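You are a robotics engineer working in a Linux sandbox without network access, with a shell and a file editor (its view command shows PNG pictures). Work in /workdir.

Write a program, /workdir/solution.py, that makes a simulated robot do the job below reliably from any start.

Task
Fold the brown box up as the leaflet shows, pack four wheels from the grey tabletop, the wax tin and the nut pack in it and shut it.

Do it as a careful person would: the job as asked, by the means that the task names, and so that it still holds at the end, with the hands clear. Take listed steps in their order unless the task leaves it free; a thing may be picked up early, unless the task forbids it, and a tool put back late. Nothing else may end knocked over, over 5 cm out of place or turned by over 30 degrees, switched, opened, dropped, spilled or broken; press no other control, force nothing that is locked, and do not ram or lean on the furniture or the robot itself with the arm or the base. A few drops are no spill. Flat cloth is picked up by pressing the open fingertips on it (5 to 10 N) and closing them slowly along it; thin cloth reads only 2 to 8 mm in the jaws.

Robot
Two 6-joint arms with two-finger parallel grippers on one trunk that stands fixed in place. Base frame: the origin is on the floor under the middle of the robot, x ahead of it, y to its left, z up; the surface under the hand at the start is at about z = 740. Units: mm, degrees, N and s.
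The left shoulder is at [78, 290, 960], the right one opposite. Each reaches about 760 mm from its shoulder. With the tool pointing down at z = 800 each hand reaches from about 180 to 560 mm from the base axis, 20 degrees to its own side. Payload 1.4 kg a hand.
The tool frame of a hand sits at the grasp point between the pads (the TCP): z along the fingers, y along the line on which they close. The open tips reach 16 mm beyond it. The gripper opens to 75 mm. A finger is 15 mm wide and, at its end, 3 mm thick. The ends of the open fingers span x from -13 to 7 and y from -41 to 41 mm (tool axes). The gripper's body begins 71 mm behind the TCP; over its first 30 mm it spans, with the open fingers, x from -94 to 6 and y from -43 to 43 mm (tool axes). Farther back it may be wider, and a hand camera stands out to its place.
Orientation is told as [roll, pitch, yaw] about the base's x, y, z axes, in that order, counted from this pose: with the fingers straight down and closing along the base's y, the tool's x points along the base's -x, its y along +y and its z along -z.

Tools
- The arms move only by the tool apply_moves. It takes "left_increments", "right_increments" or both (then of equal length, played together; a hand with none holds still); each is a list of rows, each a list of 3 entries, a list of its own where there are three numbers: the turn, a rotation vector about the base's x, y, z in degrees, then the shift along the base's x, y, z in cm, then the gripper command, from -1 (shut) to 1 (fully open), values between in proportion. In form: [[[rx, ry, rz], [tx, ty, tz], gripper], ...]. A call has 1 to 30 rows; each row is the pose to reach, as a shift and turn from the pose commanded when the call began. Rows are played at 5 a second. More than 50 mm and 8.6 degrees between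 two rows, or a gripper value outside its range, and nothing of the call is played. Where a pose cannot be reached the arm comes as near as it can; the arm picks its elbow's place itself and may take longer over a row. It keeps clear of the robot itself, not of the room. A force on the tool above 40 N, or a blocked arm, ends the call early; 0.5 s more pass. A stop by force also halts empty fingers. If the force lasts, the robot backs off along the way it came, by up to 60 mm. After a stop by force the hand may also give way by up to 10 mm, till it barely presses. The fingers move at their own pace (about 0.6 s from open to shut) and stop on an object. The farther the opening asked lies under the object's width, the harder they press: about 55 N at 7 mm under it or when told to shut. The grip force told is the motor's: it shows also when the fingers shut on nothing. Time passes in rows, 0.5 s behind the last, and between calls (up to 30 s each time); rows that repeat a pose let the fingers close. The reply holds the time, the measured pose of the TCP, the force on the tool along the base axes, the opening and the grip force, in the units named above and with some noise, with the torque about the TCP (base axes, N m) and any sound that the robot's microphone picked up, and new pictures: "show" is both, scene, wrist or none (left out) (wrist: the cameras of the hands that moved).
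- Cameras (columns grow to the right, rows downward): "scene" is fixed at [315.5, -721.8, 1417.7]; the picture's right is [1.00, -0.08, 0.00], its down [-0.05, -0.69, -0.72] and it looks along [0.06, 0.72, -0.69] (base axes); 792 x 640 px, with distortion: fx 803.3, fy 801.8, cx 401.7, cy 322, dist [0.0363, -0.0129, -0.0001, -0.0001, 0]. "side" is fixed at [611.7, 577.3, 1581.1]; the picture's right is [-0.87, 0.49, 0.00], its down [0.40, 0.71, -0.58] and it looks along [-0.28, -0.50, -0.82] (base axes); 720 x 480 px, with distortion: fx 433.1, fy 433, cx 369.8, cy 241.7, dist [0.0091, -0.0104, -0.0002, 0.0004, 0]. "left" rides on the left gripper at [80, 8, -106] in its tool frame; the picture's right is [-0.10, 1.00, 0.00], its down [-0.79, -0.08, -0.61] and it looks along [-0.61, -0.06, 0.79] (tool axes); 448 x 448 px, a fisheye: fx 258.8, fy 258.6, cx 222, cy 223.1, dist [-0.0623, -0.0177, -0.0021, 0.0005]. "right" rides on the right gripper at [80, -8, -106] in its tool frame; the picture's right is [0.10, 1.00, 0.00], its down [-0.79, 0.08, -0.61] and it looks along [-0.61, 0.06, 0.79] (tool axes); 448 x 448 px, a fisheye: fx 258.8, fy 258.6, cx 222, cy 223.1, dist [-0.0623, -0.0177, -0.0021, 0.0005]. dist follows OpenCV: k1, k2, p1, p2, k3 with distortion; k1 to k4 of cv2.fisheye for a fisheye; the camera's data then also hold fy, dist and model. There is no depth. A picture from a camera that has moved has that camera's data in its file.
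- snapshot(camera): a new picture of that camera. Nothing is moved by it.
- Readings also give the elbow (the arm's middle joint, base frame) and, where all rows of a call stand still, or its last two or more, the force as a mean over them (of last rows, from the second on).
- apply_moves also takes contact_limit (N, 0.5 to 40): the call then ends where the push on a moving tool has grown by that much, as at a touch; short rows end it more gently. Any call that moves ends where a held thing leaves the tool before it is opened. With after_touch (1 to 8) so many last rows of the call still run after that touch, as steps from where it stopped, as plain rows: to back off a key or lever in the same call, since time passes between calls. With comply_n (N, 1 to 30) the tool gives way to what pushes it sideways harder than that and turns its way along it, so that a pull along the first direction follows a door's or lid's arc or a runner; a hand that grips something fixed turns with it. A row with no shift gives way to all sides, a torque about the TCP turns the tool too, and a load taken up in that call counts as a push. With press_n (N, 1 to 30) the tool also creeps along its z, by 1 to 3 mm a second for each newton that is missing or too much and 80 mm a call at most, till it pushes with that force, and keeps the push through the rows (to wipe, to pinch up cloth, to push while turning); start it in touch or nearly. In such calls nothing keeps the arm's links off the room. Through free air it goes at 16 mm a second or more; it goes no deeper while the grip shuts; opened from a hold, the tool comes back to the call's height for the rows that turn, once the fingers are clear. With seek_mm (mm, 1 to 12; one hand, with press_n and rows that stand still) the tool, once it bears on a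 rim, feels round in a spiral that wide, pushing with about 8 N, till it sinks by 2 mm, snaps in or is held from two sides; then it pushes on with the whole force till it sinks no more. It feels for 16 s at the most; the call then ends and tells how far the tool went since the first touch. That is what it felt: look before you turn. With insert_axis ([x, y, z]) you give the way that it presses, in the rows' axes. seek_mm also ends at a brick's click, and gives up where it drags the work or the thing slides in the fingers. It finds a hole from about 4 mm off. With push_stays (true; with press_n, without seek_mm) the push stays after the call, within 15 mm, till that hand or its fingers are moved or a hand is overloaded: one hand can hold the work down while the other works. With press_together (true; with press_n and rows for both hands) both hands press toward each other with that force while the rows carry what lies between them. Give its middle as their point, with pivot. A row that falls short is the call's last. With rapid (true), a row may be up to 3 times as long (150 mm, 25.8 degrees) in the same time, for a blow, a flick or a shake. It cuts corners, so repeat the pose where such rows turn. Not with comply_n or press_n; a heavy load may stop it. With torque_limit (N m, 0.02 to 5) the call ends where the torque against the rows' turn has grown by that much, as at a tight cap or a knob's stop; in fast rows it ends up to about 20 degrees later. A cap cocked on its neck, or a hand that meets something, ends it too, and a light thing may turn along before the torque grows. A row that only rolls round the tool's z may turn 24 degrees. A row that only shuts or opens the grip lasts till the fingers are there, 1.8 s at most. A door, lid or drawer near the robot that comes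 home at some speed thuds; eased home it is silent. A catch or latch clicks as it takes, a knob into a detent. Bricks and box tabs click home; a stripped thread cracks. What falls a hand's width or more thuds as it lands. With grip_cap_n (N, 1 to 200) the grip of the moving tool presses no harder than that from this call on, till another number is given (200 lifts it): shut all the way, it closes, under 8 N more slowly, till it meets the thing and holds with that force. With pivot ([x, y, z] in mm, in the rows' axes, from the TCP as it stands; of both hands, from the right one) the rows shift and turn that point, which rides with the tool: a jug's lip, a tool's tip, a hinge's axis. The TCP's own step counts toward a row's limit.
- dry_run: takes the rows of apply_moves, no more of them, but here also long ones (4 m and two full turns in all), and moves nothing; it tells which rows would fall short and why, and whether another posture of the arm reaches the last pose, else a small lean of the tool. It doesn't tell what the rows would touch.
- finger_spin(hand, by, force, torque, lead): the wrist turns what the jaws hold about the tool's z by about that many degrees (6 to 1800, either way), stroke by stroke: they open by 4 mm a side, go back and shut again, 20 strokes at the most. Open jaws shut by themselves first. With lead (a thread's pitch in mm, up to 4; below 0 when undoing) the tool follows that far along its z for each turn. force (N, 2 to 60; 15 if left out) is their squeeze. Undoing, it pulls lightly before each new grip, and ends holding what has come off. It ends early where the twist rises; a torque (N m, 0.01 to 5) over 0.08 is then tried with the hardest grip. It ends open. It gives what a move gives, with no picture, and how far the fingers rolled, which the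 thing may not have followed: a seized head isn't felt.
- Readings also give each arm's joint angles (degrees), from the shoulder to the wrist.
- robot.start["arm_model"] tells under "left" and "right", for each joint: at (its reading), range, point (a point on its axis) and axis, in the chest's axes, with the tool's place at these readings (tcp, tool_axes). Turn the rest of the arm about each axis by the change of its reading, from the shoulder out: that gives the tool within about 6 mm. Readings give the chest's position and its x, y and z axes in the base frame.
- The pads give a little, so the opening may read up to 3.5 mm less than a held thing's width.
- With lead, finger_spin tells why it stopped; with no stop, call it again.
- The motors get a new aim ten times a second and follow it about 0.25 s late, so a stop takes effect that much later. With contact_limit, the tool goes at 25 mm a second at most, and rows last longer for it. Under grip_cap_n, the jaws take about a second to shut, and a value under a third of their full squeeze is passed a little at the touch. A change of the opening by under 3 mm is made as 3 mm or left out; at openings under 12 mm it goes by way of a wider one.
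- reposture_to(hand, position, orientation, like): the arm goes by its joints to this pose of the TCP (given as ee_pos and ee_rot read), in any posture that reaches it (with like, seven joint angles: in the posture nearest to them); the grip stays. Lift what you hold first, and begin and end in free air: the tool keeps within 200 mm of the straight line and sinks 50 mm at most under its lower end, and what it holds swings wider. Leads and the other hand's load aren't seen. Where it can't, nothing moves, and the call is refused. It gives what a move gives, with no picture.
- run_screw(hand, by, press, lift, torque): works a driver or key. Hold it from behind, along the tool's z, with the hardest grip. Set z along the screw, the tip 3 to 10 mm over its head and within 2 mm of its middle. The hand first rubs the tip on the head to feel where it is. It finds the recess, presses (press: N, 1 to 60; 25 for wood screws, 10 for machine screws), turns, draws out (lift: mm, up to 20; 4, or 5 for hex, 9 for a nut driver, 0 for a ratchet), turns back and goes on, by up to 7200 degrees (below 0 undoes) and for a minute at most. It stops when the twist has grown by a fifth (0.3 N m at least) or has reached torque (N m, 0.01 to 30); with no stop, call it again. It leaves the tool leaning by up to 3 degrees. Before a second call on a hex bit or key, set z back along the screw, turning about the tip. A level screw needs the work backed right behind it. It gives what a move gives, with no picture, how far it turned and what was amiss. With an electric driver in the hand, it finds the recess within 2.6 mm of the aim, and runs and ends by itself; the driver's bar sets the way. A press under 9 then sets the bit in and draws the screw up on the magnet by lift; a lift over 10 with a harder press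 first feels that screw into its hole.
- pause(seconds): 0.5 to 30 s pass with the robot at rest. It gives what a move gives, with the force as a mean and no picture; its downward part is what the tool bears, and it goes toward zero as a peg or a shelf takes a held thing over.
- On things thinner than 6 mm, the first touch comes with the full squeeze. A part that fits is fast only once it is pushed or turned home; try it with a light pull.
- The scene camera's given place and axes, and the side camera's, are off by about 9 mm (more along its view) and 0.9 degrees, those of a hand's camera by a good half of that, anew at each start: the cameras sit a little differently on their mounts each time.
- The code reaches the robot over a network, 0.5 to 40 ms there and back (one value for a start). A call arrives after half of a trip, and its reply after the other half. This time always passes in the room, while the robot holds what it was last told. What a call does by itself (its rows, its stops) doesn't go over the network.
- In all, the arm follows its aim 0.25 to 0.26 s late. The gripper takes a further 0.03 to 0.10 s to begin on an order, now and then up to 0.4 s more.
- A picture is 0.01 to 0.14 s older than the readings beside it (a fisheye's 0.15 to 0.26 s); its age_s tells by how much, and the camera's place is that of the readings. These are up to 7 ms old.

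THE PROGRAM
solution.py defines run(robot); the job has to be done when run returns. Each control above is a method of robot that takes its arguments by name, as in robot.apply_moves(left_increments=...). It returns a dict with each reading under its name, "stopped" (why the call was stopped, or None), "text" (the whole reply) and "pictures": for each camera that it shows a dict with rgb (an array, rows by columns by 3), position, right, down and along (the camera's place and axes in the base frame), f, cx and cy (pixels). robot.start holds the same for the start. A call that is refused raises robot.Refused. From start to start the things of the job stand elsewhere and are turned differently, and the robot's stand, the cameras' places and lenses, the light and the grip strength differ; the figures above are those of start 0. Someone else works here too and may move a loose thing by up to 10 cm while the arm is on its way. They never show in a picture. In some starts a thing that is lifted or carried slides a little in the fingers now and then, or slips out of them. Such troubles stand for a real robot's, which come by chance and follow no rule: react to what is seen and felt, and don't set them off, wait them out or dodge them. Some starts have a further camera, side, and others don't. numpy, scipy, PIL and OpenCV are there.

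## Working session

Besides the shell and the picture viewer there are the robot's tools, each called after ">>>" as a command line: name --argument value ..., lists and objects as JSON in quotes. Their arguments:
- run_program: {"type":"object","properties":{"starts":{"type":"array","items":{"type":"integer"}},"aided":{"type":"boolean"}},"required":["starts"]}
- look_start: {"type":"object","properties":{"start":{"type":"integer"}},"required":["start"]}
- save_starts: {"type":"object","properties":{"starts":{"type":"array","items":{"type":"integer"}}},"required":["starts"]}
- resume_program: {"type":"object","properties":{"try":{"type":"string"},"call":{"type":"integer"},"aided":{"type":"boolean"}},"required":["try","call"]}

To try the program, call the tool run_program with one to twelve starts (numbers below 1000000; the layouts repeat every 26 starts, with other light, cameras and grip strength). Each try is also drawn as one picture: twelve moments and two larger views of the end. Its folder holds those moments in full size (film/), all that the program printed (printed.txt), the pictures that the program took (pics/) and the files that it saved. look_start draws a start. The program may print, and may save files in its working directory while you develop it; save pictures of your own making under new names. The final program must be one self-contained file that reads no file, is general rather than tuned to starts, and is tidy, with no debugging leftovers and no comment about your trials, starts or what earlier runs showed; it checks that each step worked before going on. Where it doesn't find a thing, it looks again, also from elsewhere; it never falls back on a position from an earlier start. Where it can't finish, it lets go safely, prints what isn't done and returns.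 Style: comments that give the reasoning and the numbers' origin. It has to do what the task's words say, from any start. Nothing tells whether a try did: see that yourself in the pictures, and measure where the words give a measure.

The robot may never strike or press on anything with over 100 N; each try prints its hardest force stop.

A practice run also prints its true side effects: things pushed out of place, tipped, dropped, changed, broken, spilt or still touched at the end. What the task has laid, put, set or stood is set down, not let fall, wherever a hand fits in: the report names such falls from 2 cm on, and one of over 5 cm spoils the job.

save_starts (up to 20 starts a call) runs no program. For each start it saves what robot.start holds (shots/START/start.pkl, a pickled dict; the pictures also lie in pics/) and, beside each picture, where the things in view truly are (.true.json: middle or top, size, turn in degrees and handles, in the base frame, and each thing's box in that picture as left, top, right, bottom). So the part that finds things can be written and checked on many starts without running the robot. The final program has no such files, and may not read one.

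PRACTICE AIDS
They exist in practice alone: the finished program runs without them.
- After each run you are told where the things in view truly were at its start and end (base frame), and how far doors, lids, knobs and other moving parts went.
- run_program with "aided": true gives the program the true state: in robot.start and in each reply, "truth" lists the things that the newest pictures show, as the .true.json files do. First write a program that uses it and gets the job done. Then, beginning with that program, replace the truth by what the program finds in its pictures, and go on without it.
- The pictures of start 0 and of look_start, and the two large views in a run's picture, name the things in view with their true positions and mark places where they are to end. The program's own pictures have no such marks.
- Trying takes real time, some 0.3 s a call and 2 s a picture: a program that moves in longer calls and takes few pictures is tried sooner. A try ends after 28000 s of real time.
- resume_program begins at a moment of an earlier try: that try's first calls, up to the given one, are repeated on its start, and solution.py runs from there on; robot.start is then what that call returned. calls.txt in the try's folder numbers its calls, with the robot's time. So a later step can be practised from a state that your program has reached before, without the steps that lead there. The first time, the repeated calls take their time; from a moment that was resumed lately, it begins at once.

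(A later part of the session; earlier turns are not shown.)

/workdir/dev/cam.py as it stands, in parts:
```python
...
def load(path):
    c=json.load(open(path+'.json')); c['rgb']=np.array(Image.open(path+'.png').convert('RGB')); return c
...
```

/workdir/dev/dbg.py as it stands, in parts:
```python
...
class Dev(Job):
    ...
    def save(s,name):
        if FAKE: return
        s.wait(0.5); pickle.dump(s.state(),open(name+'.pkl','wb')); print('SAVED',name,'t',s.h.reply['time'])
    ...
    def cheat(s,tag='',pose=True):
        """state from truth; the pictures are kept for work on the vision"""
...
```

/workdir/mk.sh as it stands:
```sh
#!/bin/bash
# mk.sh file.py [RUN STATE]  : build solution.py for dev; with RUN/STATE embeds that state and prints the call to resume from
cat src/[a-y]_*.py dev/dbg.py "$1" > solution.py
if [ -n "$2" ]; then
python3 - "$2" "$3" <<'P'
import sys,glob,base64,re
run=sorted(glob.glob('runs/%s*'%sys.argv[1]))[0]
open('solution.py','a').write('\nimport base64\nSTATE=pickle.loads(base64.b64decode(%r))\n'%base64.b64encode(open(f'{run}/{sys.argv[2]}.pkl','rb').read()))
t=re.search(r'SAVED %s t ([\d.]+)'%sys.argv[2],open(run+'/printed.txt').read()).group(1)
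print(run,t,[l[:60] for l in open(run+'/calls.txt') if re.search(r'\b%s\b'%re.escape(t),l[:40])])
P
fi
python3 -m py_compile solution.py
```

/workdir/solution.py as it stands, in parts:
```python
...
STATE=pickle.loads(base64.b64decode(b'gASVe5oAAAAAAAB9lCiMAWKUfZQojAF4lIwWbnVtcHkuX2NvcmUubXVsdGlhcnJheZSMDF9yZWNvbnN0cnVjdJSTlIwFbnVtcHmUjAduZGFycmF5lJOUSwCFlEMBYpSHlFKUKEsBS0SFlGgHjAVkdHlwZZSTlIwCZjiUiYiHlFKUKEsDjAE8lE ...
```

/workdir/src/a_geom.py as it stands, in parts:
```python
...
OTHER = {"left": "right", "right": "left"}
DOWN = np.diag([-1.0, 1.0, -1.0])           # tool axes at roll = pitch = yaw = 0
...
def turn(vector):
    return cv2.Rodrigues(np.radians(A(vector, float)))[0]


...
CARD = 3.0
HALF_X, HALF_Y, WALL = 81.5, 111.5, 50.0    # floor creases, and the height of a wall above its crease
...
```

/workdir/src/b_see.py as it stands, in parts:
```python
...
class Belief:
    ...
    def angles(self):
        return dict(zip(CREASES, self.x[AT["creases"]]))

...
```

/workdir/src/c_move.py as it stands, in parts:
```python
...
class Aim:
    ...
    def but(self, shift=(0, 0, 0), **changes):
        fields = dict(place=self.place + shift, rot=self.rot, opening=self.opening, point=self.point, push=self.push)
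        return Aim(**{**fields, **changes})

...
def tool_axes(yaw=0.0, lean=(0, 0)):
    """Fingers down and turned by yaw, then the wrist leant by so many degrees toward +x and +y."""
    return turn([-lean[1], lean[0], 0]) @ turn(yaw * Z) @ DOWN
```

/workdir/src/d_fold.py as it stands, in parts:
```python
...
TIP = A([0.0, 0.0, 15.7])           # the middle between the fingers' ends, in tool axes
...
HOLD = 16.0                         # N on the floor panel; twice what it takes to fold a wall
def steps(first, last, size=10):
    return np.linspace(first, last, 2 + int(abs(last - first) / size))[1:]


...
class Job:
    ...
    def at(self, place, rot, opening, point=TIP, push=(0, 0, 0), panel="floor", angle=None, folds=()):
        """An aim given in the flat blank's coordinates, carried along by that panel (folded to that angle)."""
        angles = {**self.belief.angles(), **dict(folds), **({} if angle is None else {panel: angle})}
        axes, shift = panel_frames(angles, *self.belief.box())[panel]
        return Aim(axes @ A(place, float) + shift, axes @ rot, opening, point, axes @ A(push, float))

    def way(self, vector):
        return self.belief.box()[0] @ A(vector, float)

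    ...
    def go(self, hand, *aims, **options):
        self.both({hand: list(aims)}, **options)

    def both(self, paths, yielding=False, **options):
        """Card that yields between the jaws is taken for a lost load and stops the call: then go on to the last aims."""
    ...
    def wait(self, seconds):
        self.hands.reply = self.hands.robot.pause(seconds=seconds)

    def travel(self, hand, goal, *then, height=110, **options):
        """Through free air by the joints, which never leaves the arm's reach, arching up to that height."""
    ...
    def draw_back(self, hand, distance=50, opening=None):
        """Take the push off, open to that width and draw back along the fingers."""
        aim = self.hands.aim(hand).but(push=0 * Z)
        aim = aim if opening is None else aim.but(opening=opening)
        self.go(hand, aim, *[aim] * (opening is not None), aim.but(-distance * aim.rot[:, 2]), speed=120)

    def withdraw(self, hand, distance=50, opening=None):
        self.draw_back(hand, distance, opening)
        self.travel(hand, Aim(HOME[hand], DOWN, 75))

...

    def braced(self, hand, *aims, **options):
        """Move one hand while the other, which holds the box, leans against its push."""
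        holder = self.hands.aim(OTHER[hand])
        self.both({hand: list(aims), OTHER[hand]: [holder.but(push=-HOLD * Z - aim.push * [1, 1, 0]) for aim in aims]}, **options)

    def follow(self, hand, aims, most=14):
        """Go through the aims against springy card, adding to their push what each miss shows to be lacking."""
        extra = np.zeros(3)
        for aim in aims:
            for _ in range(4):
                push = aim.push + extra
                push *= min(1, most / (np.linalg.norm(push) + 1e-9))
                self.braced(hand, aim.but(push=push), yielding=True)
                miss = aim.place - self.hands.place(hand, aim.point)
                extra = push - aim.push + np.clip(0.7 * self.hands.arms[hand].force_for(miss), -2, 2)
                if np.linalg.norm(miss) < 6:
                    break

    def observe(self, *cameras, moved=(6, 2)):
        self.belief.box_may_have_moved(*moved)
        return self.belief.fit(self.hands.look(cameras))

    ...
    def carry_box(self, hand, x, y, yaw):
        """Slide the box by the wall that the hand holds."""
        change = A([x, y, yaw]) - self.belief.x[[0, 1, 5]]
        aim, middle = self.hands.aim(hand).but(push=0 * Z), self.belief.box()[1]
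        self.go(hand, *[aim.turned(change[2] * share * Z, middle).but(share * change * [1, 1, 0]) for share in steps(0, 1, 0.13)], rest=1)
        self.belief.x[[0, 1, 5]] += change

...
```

```bash
cd /workdir && python3 - <<'P'
s=open('src/d_fold.py').read()
s=s.replace('''    def braced(self, hand, *aims, **options):
        """Move one hand while the other, which holds the box, leans against its push."""
        holder = self.hands.aim(OTHER[hand])
        self.both({hand: list(aims), OTHER[hand]: [holder.but(push=-HOLD * Z - aim.push * [1, 1, 0]) for aim in aims]}, **options)

    def follow(self, hand, aims, most=14):''','''    def braced(self, hand, *aims, hold=-HOLD * Z, **options):
        """Move one hand while the other, which holds the box, leans against its push."""
        holder = self.hands.aim(OTHER[hand])
        self.both({hand: list(aims), OTHER[hand]: [holder.but(push=hold - aim.push * [1, 1, 0]) for aim in aims]}, **options)

    def follow(self, hand, aims, most=14, **options):''').replace("self.braced(hand, aim.but(push=push), yielding=True)","self.braced(hand, aim.but(push=push), yielding=True, **options)")
s+='''
    def shut_lid(self):
        hold = self.way([3, 0, -20])

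        def shoehorn(lean, lift=0, push=hold):
            return self.at((-HALF_X - CARD / 2, -45, WALL + CARD + lift), tool_axes(180, (-lean, 0)), 30, (-7, 0, TIP[2])).but(push=push)

        def on_lid(wall, lid, force, gap=0):
            aim = self.at((131.3 + 75, 55, -gap), DOWN, 0, TIP - 3 * X, (0, 0, force), "lid", lid, {"back wall": wall})
            return aim.but(rot=self.way(turn(12 * Z) @ tool_axes(90, (np.interp(wall + lid, [33, 90, 180], [78, 52, 25]), 0))))

        self.travel("left", shoehorn(35, 50, 0 * Z), shoehorn(35, 12, 0 * Z))
        self.go("left", shoehorn(35, -3, 0 * Z), speed=20)
        self.go("left", shoehorn(35))
        wall = self.belief.angles()["back wall"] + self.belief.angles()["lid"]
        first = on_lid(wall, 0, 0, 15)
        self.travel("right", first.but(-110 * first.rot[:, 2]), first)
        self.braced("right", *[on_lid(angle, 0, (angle - wall) / 20) for angle in steps(wall, 90)], hold=hold)
        self.follow("right", [on_lid(90, angle, min(4.5, 2.5 + angle / 15)) for angle in (15, 30, 40, 48, 56, 63)], most=9, hold=hold)
        push = self.hands.aim("left").push
        self.go("left", *[shoehorn(lean, 0, push) for lean in (25, 15, 5, -2)], rest=2)
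        self.follow("right", [on_lid(90, angle, 5) for angle in (72, 81)], most=12, hold=hold)
        push = self.hands.aim("left").push
        self.go("left", shoehorn(30, 0, push))
        self.braced("right", on_lid(90, 90, 14), hold=hold, rest=5)
'''
open('src/d_fold.py','w').write(s)
P
cat > dev/e10.py <<'E'
QUIET=('right side','left side','right front ear','left front ear','front wall','wall top','inner wall','right back ear','left back ear')
def run(robot):
    d=Dev(robot,STATE); d.trace=0
    d.carry_box('left',440,-20,-116); d.draw_back('left',70,35); d.observe('scene'); d.save('open'); d.trace=2
    d.shut_lid(); d.save('shut')
    d.draw_back('left',60); d.wait(10); d.draw_back('right',60); d.withdraw('right',0); d.withdraw('left',0); d.wait(10); d.cheat('end')
E
./mk.sh dev/e10.py 050 flap && python3 dev/fake.py
```

```text
runs/050_start24 590.7 ['300 590.7 s pause\n']
shut_lid:1091 ['left'] {'easel': -1}
shut_lid:1092 ['left'] {'easel': -5}
shut_lid:1093 ['left'] {'table': 0, 'easel': -5}
shut_lid:1096 ['right'] {'joint': 2}
shut_lid:1097 ['right', 'left'] {'table': 0, 'easel': -4}
shut_lid:1098 ['right', 'left'] {'table': 0, 'easel': 1}
shut_lid:1098 ['right', 'left'] {'table': 0, 'easel': 1}
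shut_lid:1098 ['right', 'left'] {'table': 0, 'easel': 1}
shut_lid:1098 ['right', 'left'] {'table': 0, 'easel': 1}
shut_lid:1098 ['right', 'left'] {'table': 0, 'easel': 2}
shut_lid:1098 ['right', 'left'] {'table': 0, 'easel': 2}
shut_lid:1098 ['right', 'left'] {'table': 0, 'easel': 2}
shut_lid:1098 ['right', 'left'] {'table': 0, 'easel': 2}
shut_lid:1098 ['right', 'left'] {'table': 0, 'easel': 1}
shut_lid:1098 ['right', 'left'] {'table': 0, 'easel': 1}
shut_lid:1098 ['right', 'left'] {'table': 0, 'easel': 1}
shut_lid:1098 ['right', 'left'] {'table': 0, 'easel': 1}
shut_lid:1098 ['right', 'left'] {'table': 0, 'easel': 1}
shut_lid:1098 ['right', 'left'] {'table': 0, 'easel': 1}
shut_lid:1098 ['right', 'left'] {'table': 0, 'easel': 1}
shut_lid:1098 ['right', 'left'] {'table': 0, 'easel': 1}
shut_lid:1098 ['right', 'left'] {'table': 0, 'easel': 0}
shut_lid:1098 ['right', 'left'] {'table': 0, 'easel': 0}
shut_lid:1098 ['right', 'left'] {'table': 0, 'easel': 0}
shut_lid:1098 ['right', 'left'] {'table': 0, 'easel': 0}
shut_lid:1098 ['right', 'left'] {'table': 0, 'easel': -1}
shut_lid:1098 ['right', 'left'] {'table': 0, 'easel': -1}
shut_lid:1098 ['right', 'left'] {'table': 0, 'easel': -1}
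shut_lid:1098 ['right', 'left'] {'table': 0, 'easel': -1}
shut_lid:1100 ['left'] {'table': 8}
shut_lid:1103 ['left'] {'table': 1, 'easel': 6}
shut_lid:1104 ['right', 'left'] {'table': 1, 'easel': 5}
run:1198 ['left'] {'easel': 5}
withdraw:792 ['left'] {'easel': 5}
fake done, t=81
```

```bash
cd /workdir && sed -i 's/440,-20,-116/425,-25,-116/' dev/e10.py && sed -i 's/first.but(-110 \* first.rot\[:, 2\]), first)/first.but(-90 * first.rot[:, 2]), first)/' src/d_fold.py && ./mk.sh dev/e10.py 050 flap && python3 dev/fake.py | uniq
```

```text
runs/050_start24 590.7 ['300 590.7 s pause\n']
shut_lid:1093 ['left'] {'table': 3}
shut_lid:1097 ['right', 'left'] {'table': 3}
shut_lid:1098 ['right', 'left'] {'table': 3}
shut_lid:1103 ['left'] {'table': 4}
shut_lid:1104 ['right', 'left'] {'table': 4}
fake done, t=81
```

>>> resume_program --try "runs/050_start24" --call 300 --aided true

```text
start 24: the program ran to its end; ended at 666 s after 40 calls; force stops 0; side effects: none; picture: runs/051_start24/film.png
truly, at the start (base frame, mm): brown box middle [340.0, -43.0, 742.0], turned -83.0 degrees; wheel middle [318.0, 181.0, 754.0], turned -80.0 degrees; brown box inside top [341.0, -42.0, 743.0], turned -83.0 degrees; wheel middle [361.0, 320.0, 754.0], turned -74.0 degrees; wheel middle [463.0, 341.0, 754.0], turned -44.0 degrees; wheel middle [414.0, 187.0, 754.0], turned -52.0 degrees; wax tin middle [570.0, -275.0, 753.0], turned -9.0 degrees; nut pack middle [399.0, -339.0, 751.0], turned -177.0 degrees; brown box front wall middle [234.0, -56.0, 741.0], turned to 0.0 degrees (shut 90.0, open 0.0); brown box wall top middle [206.0, -59.0, 741.0], turned to 0.0 degrees (shut 90.0, open 0.0); brown box inner wall middle [179.0, -62.0, 741.0], turned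 to 0.0 degrees (shut 90.0, open 0.0); brown box right front ear middle [250.0, -191.0, 742.0], turned to 0.0 degrees (shut 90.0, open 0.0); brown box right side middle [356.0, -178.0, 742.0], turned to -0.0 degrees (shut 90.0, open 0.0); brown box left front ear middle [216.0, 79.0, 742.0], turned to 0.0 degrees (shut 90.0, open 0.0); brown box left side middle [323.0, 93.0, 742.0], turned to -0.0 degrees (shut 90.0, open 0.0); brown box back wall middle [445.0, -29.0, 742.0], turned to -0.0 degrees (shut 90.0, open 0.0)
truly, at the end (base frame, mm): brown box middle [425.0, -29.0, 741.0], turned 155.0 degrees; wheel middle [318.0, 182.0, 754.0], turned -80.0 degrees; brown box inside top [424.0, -30.0, 743.0], turned 155.0 degrees; wheel middle [361.0, 320.0, 754.0], turned -74.0 degrees; wheel middle [463.0, 341.0, 754.0], turned -44.0 degrees; wheel middle [414.0, 187.0, 754.0], turned -52.0 degrees; wax tin middle [475.0, -386.0, 753.0], turned 87.0 degrees; nut pack middle [399.0, -339.0, 751.0], turned -177.0 degrees; brown box right side middle [324.0, 19.0, 766.0], turned to 89.7 degrees (shut 90.0, open 0.0); brown box right lid wing middle [326.0, 13.0, 771.0], turned to 90.9 degrees (shut 90.0, open 0.0); brown box wall top middle [458.0, 42.0, 790.0], turned to 91.8 degrees (shut 90.0, open 0.0); brown box front wall middle [459.0, 45.0, 766.0], turned to 89.4 degrees (shut 90.0, open 0.0); brown box inner wall middle [456.0, 39.0, 766.0], turned to 87.3 degrees (shut 90.0, open 0.0); brown box lid flap middle [454.0, 35.0, 768.0], turned to 86.5 degrees (shut 90.0, open 0.0); brown box lid middle [422.0, -35.0, 789.0], turned to 93.2 degrees (shut 90.0, open 0.0); brown box right back ear middle [315.0, -64.0, 766.0], turned to 90.2 degrees (shut 90.0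, open 0.0)
truly, parts that move: brown box front wall turns from 90 (shut) to 0 (open) degrees: 0 at the start, 0 to 90.5 on the way, 89.4 at the end; brown box wall top turns from 90 (shut) to 0 (open) degrees: 0 at the start, 0 to 91.8 on the way, 91.8 at the end; brown box inner wall turns from 90 (shut) to 0 (open) degrees: 0 at the start, 0 to 99.8 on the way, 87.3 at the end; brown box right front ear turns from 90 (shut) to 0 (open) degrees: 0 at the start, 0 to 90.1 on the way, 89.6 at the end; brown box right side turns from 90 (shut) to 0 (open) degrees: -0 at the start, -0 to 89.7 on the way, 89.7 at the end; brown box left front ear turns from 90 (shut) to 0 (open) degrees: 0 at the start, 0 to 0 on the way, 0 at the end; brown box left side turns from 90 (shut) to 0 (open) degrees: -0 at the start, -0 to 89.7 on the way, 89.7 at the end; brown box back wall turns from 90 (shut) to 0 (open) degrees: -0 at the start, -0 to 90.8 on the way, 89.5 at the end
0 T=80 I=99 wL=91 fl=72 B=33
6 shut_l:1097 r 83,55,126 d -2,3,0 F 3,-3,1 w0 box=426,-27,741,-116,0 T=80 wL=91 L=5 I=99 fl=72 B=88
7 shut_l:1098 r 64,55,124 d 1,4,-4 F 4,-0,1 w0 box=426,-27,741,-116,0 T=80 wL=91 L=14 I=99 fl=72 B=91
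8 shut_l:1098 r 45,55,117 d 2,1,-5 F 5,-4,2 w0 box=426,-27,741,-116,0 T=80 L=30 wL=91 I=99 B=91
9 shut_l:1098 r 34,55,110 d 3,0,-4 F 4,-1,0 w0 box=426,-27,741,-116,0 T=80 L=40 wL=91 I=99 B=91
10 shut_l:1098 r 27,55,103 d 3,0,-4 F 6,-4,1 w0 box=426,-27,741,-116,0 T=80 L=48 I=99 wL=91 fl=72 B=91
11 shut_l:1098 r 20,55,94 d 4,0,-3 F 7,-4,2 w0 box=426,-27,741,-116,0 T=80 L=56 I=99 wL=91 fl=72 B=91
12 shut_l:1098 r 15,55,87 d 4,0,-2 F 5,-2,2 w0 box=426,-27,741,-116,0 T=80 fl=72 L=63 I=99 wL=91 B=91
13 shut_l:1100 l -83,-45,53 d 7,0,-1 F -5,-2,16 w30 box=426,-27,741,-116,0 L=60 fl=107 wL=91 B=91
14 shut_l:1101 r 11,55,76 d 7,1,3 F 6,-3,9 w0 box=426,-27,741,-116,0 fl=110 L=67 wL=91 B=91
15 shut_l:1101 r 11,55,76 d 7,0,3 F 8,-4,11 w0 box=426,-27,741,-116,0 fl=110 L=67 wL=91 B=91
16 shut_l:1101 r 11,55,76 d 6,0,3 F 9,-3,13 w0 box=426,-27,741,-116,0 fl=110 L=67 wL=91 B=91
17 shut_l:1101 r 11,55,76 d 6,0,3 F 10,-1,15 w0 box=426,-27,741,-116,0 fl=111 L=67 wL=91 B=91
18 shut_l:1101 r 8,55,65 d 8,0,13 F 15,-4,18 w0 box=426,-27,741,-116,0 fl=111 L=67 wL=91 B=91
19 shut_l:1101 r 8,55,65 d 8,0,13 F 14,-2,18 w0 box=426,-27,741,-116,0 fl=111 L=67 wL=91 B=91
20 shut_l:1101 r 8,55,65 d 8,1,13 F 15,-2,18 w0 box=427,-27,741,-116,0 fl=111 L=67 wL=91 B=90
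21 shut_l:1101 r 8,55,65 d 8,1,13 F 14,-1,17 w0 box=427,-27,741,-116,0 fl=111 L=67 wL=91 B=91
22 shut_l:1103 l -83,-45,53 d 10,-3,-5 F -7,-1,18 w29 box=427,-27,741,-115,0 fl=129 wL=91 L=81 B=90
23 shut_l:1104 r 7,55,53 d 1,4,9 F 4,-2,19 w0 box=427,-27,741,-115,0 fl=129 wL=91 L=81 B=90
SAVED shut t 631.8
24 run:1198 l -113,-45,105 d 1,-0,-1 F 0,-3,-0 w30 box=425,-29,741,-115,0 wL=91 L=94 B=89
25 run:1198 r 31,60,107 d 2,3,-5 F -1,1,-1 w0 box=425,-29,741,-115,0 L=93 wL=91 B=87
26 withdr:792 r 31,60,107 d 2,3,-5 F -1,1,-1 w0 box=425,-29,741,-115,0 L=93 wL=91 B=87
27 withdr:793 r 376,33,221 d 2,2,-3 F 1,1,-1 w75 box=425,-29,741,-115,0 fl=86 L=93 wR=91 B=87
28 withdr:792 l -113,-45,105 d 0,1,-0 F 0,-1,-1 w30 box=425,-29,741,-115,0 fl=86 L=93 wR=91 B=87
29 withdr:793 l -163,-230,221 d 2,-1,-1 F 0,4,2 w75 box=425,-29,741,-115,0 wR=91 fl=86 L=93 B=87
== end box=[ 425.  -29.  741. -115.    0.] sR=90.0 wR=91.0 T=92.0 F=89.0 I=87.0 fl=86.0 L=93.0 beR=90.0 B=87.0
   fit [1.  0.9 1. ] [ 423.9  -28.5   -1.1 -115.6]
```

View /workdir/runs/051_start24/film.png

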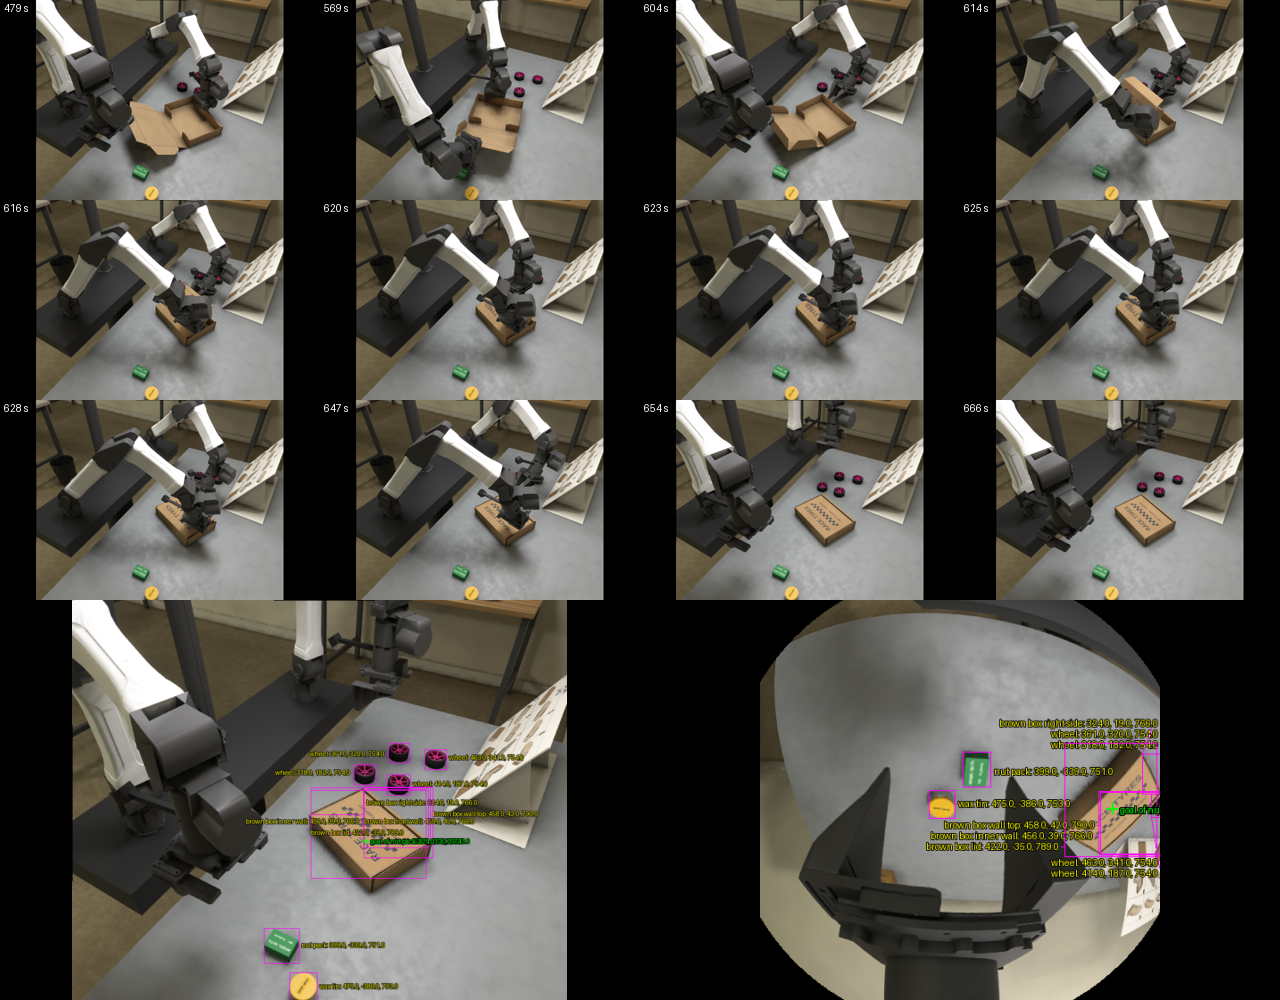

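```bash
cd /workdir && head -9 runs/051_start24/printed.txt | cut -c1-200; grep -i -n "heard\|click" runs/051_start24/printed.txt; python3 dev/ov.py 051 left 75 4 12 13 14 21 22 23 24; python3 - <<'P'
import pickle
for n in (13,22,23,24,25,29):
    b,r=pickle.load(open('runs/051_start24/log%02d.pkl'%n,'rb'))
    print(n,[(t['name'][10:],t.get('now'),t.get('pivot')) for t in r.get('truth',[]) if t['name'].startswith('brown box ') and 'now' in t and ('lid' in t['name'] or 'wall' in t['name'])])
P
```

```text
1 OBS [ 425.  -25. -116.] -> [ 425.2  -27.2 -115.9] true (426.0, -26.0, 741.0, -116.0, 0) [69.] feR=90/90 T=80/80 I=99/99 F=90/90 sR=86/89 fl=68/72 beR=89/97 sL=87/89
SAVED open t 598.3
2 shut_l:1091 l -83,-45,65 d 1,-0,-3 F 1,0,2 w30 box=426,-26,741,-116,0 T=80 I=99 fl=72 ~pitch=33 ~L=16
3 shut_l:1092 l -83,-45,50 d 2,0,4 F 0,-1,3 w29 box=426,-27,741,-116,0 T=80 I=99 fl=72 ~pitch=33 ~L=19
4 shut_l:1093 l -83,-45,53 d 2,-0,-3 F -3,3,18 w30 box=426,-27,741,-116,0 T=80 I=99 fl=72 ~pitch=33 ~L=19
5 shut_l:1096 r 194,55,59 d 2,1,-5 F 1,2,-3 w0 box=426,-27,741,-116,0 T=80 I=99 wL=91 fl=72 B=33
6 shut_l:1097 r 83,55,126 d -2,3,0 F 3,-3,1 w0 box=426,-27,741,-116,0 T=80 wL=91 L=5 I=99 fl=72 B=88
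7 shut_l:1098 r 64,55,124 d 1,4,-4 F 4,-0,1 w0 box=426,-27,741,-116,0 T=80 wL=91 L=14 I=99 fl=72 B=91
8 shut_l:1098 r 45,55,117 d 2,1,-5 F 5,-4,2 w0 box=426,-27,741,-116,0 T=80 L=30 wL=91 I=99 B=91
13 [('wall top', 82.4, [462.0, 46.0, 790.0]), ('lid', 60.0, [391.0, -100.0, 790.0]), ('lid flap', 107.2, [449.0, 20.0, 865.0]), ('inner wall', 96.6, [459.0, 40.0, 791.0]), ('front wall', 90.5, [462.0, 46.0, 741.0]), ('left lid wing', 90.7, [516.0, -86.0, 828.0])]
22 [('wall top', 90.5, [462.0, 46.0, 790.0]), ('lid flap', 128.7, [457.0, 36.0, 814.0]), ('left lid wing', 90.7, [521.0, -78.0, 802.0]), ('inner wall', 88.6, [459.0, 40.0, 790.0]), ('front wall', 90.5, [462.0, 47.0, 741.0]), ('lid', 80.8, [392.0, -101.0, 790.0])]
23 [('wall top', 91.5, [462.0, 46.0, 790.0]), ('lid flap', 129.0, [457.0, 36.0, 814.0]), ('left lid wing', 90.7, [521.0, -78.0, 802.0]), ('inner wall', 87.6, [459.0, 40.0, 790.0]), ('front wall', 90.3, [462.0, 47.0, 741.0]), ('lid', 80.7, [392.0, -101.0, 790.0])]
24 [('left lid wing', 90.7, [519.0, -79.0, 787.0]), ('lid', 93.6, [390.0, -103.0, 790.0]), ('wall top', 91.8, [460.0, 45.0, 790.0]), ('back wall', 89.4, [390.0, -103.0, 741.0]), ('front wall', 89.4, [459.0, 45.0, 741.0])]
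25 [('wall top', 91.8, [460.0, 46.0, 790.0]), ('lid', 93.2, [389.0, -105.0, 790.0]), ('left lid wing', 90.7, [519.0, -81.0, 789.0]), ('front wall', 89.4, [459.0, 45.0, 741.0]), ('inner wall', 87.3, [457.0, 39.0, 790.0])]
29 [('right lid wing', 90.9, [325.0, 10.0, 789.0]), ('wall top', 91.8, [460.0, 46.0, 790.0]), ('front wall', 89.4, [459.0, 45.0, 741.0]), ('inner wall', 87.3, [457.0, 39.0, 790.0]), ('lid flap', 86.5, [454.0, 34.0, 788.0]), ('lid', 93.2, [389.0, -105.0, 790.0])]
```

View /workdir/dev/v.png

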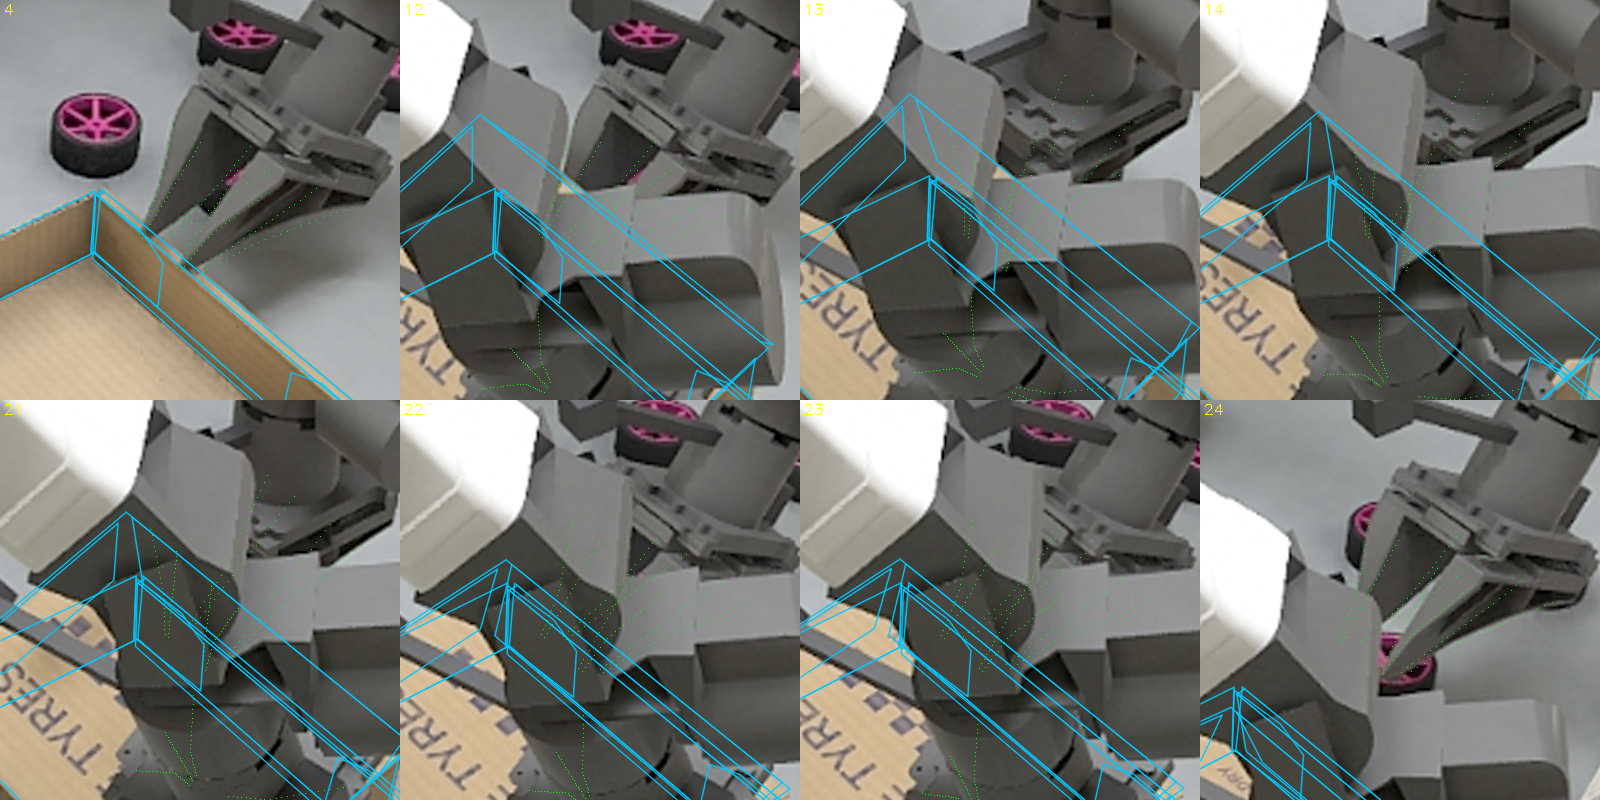

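```bash
cd /workdir
python3 - <<'P'
import pickle,json,numpy as np
np.set_printoptions(precision=0,suppress=True,linewidth=220)
for s in range(26):
    st=pickle.load(open(f'shots/{s}/start.pkl','rb')); P=st['pictures']
    T={}
    for c in P:
        d=json.load(open(f'shots/{s}/pics/000_{c}.true.json'))
        d=d if isinstance(d,list) else d.get('things',d)
        for t in d:
            if t['name'] in('wheel','wax tin','nut pack','brown box'): T[(t['name'],tuple(t['centre']))]=t
    f=lambda n:' '.join('%d,%d'%k[1][:2] for k in sorted(T) if k[0]==n)
    b=[t for k,t in T.items() if k[0]=='brown box'][0]
    print(s,'scene',np.array(P['scene']['position']),'f%d'%P['scene']['f'],P['scene']['rgb'].shape[:2],'side' if 'side' in P else '    ','box',f('brown box'),int((b['yaw']+270)%360-180),'| W',f('wheel'),'| T',f('wax tin'),'| N',f('nut pack'))
P
```

```text
0 scene [ 316. -722. 1418.] f803 (640, 792) side box 312,-48 0 | W 267,294 309,181 378,307 390,189 | T 334,-263 | N 447,-338
1 scene [ 742. -358. 1656.] f560 (640, 792) side box 322,-38 9 | W 313,191 386,333 465,195 477,322 | T 403,-371 | N 600,-276
2 scene [    6. -1308.  1958.] f853 (640, 792) side box 391,-73 -10 | W 209,109 236,221 338,185 469,265 | T 295,-365 | N 498,-422
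3 scene [ -35.  805. 1440.] f674 (640, 792) side box 352,-44 -14 | W 257,307 318,186 392,328 429,179 | T 230,-290 | N 401,-328
4 scene [   61. -1446.  1733.] f853 (640, 792) side box 436,-60 14 | W 264,158 308,252 383,159 486,315 | T 424,-329 | N 291,-322
5 scene [ -80. 1031. 1678.] f853 (640, 792) side box 439,23 -8 | W 345,385 353,274 470,291 518,416 | T 409,-253 | N 629,-227
6 scene [  717. -1096.  2217.] f853 (640, 792) side box 414,-73 12 | W 281,165 358,221 472,327 486,187 | T 450,-332 | N 586,-312
7 scene [ 681.  830. 1407.] f720 (640, 792) side box 331,-49 -15 | W 298,186 329,297 419,194 423,292 | T 299,-267 | N 389,-294
8 scene [-270. 1101. 2089.] f853 (640, 792) side box 381,33 -24 | W 291,335 410,240 474,331 518,223 | T 410,-370 | N 346,-250
9 scene [  40.  704. 1468.] f692 (640, 792) side box 359,-108 -24 | W 390,258 395,110 506,192 587,22 | T 314,-350 | N 491,-391
10 scene [ 263. -818. 1454.] f747 (640, 792) side box 379,-74 -13 | W 237,154 276,275 377,264 415,145 | T 539,-361 | N 277,-376
11 scene [ 171. -894. 1631.] f853 (640, 792) side box 392,13 3 | W 361,405 404,256 487,393 532,248 | T 378,-293 | N 493,-237
12 scene [ 699.  376. 1608.] f544 (640, 792) side box 305,-173 -4 | W 253,171 306,40 399,193 440,60 | T 379,-391 | N 486,-402
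13 scene [  327. -1126.  1535.] f853 (640, 792) side box 401,-60 -17 | W 463,153 479,235 563,141 578,245 | T 531,-391 | N 640,-337
14 scene [-343. 1193. 2005.] f853 (640, 792) side box 385,-47 3 | W 254,176 323,283 419,325 429,190 | T 265,-263 | N 306,-368
15 scene [   8.  780. 1348.] f672 (640, 792) side box 314,-47 12 | W 317,185 388,302 465,195 492,292 | T 373,-273 | N 593,-316
16 scene [  101. -1198.  2003.] f853 (640, 792) side box 301,-27 -16 | W 347,301 355,201 458,186 463,333 | T 410,-340 | N 493,-322
17 scene [ 171.  798. 1468.] f734 (640, 792) side box 313,-52 -4 | W 347,165 368,261 466,158 471,325 | T 321,-308 | N 429,-270
18 scene [ 739.  607. 1618.] f603 (640, 792) side box 318,-8 1 | W 265,203 317,309 461,366 468,241 | T 308,-276 | N 397,-317
19 scene [   26. -1304.  1747.] f853 (640, 792) side box 355,39 6 | W 323,308 410,240 451,399 515,245 | T 368,-288 | N 428,-179
20 scene [ 775. -612. 1418.] f676 (640, 792) side box 399,-23 -17 | W 374,299 442,192 542,283 550,170 | T 620,-297 | N 481,-293
21 scene [-146.  763. 1382.] f761 (640, 792) side box 349,-30 -17 | W 311,316 325,192 410,334 415,195 | T 259,-272 | N 457,-285
22 scene [   13. -1319.  1936.] f853 (640, 792) side box 453,-149 -13 | W 358,82 442,207 530,73 530,217 | T 348,-372 | N 426,-410
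23 scene [ 717. -878. 1793.] f853 (640, 792) side box 374,26 -32 | W 410,240 426,321 491,233 519,330 | T 595,-299 | N 446,-372
24 scene [ 640. -634. 1450.] f648 (640, 792) side box 340,-43 7 | W 318,181 361,320 414,187 463,341 | T 570,-275 | N 399,-339
25 scene [ 698. -710. 1450.] f708 (640, 792) side box 392,-140 0 | W 230,88 304,223 332,116 424,177 | T 337,-345 | N 583,-344
```

```bash
cd /workdir && ls && wc -l src/*.py dev/*.py
```

```text
__pycache__
dev
mk.sh
pics
runs
shots
solution.py
src
start0
   201 src/a_geom.py
   357 src/b_see.py
   143 src/c_move.py
   403 src/d_fold.py
    49 dev/avg.py
    23 dev/cam.py
    19 dev/col.py
    88 dev/dbg.py
    18 dev/e1.py
     6 dev/e10.py
    19 dev/e2.py
    18 dev/e3.py
    22 dev/e4.py
    12 dev/e5.py
     3 dev/e6.py
     9 dev/e7.py
    11 dev/e8.py
     9 dev/e9.py
    44 dev/fake.py
    22 dev/fing.py
    41 dev/fit1.py
    37 dev/fit2.py
    17 dev/kin.py
    19 dev/lag.py
    27 dev/lay.py
    94 dev/lib0.py
    14 dev/lst.py
    69 dev/model.py
    19 dev/mont.py
    25 dev/ov.py
     7 dev/r2.py
    19 dev/r3.py
    10 dev/r4.py
    15 dev/r5.py
    14 dev/r6.py
    31 dev/reach.py
    13 dev/t1.py
    20 dev/top.py
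    20 dev/vis.py
  1987 total
```

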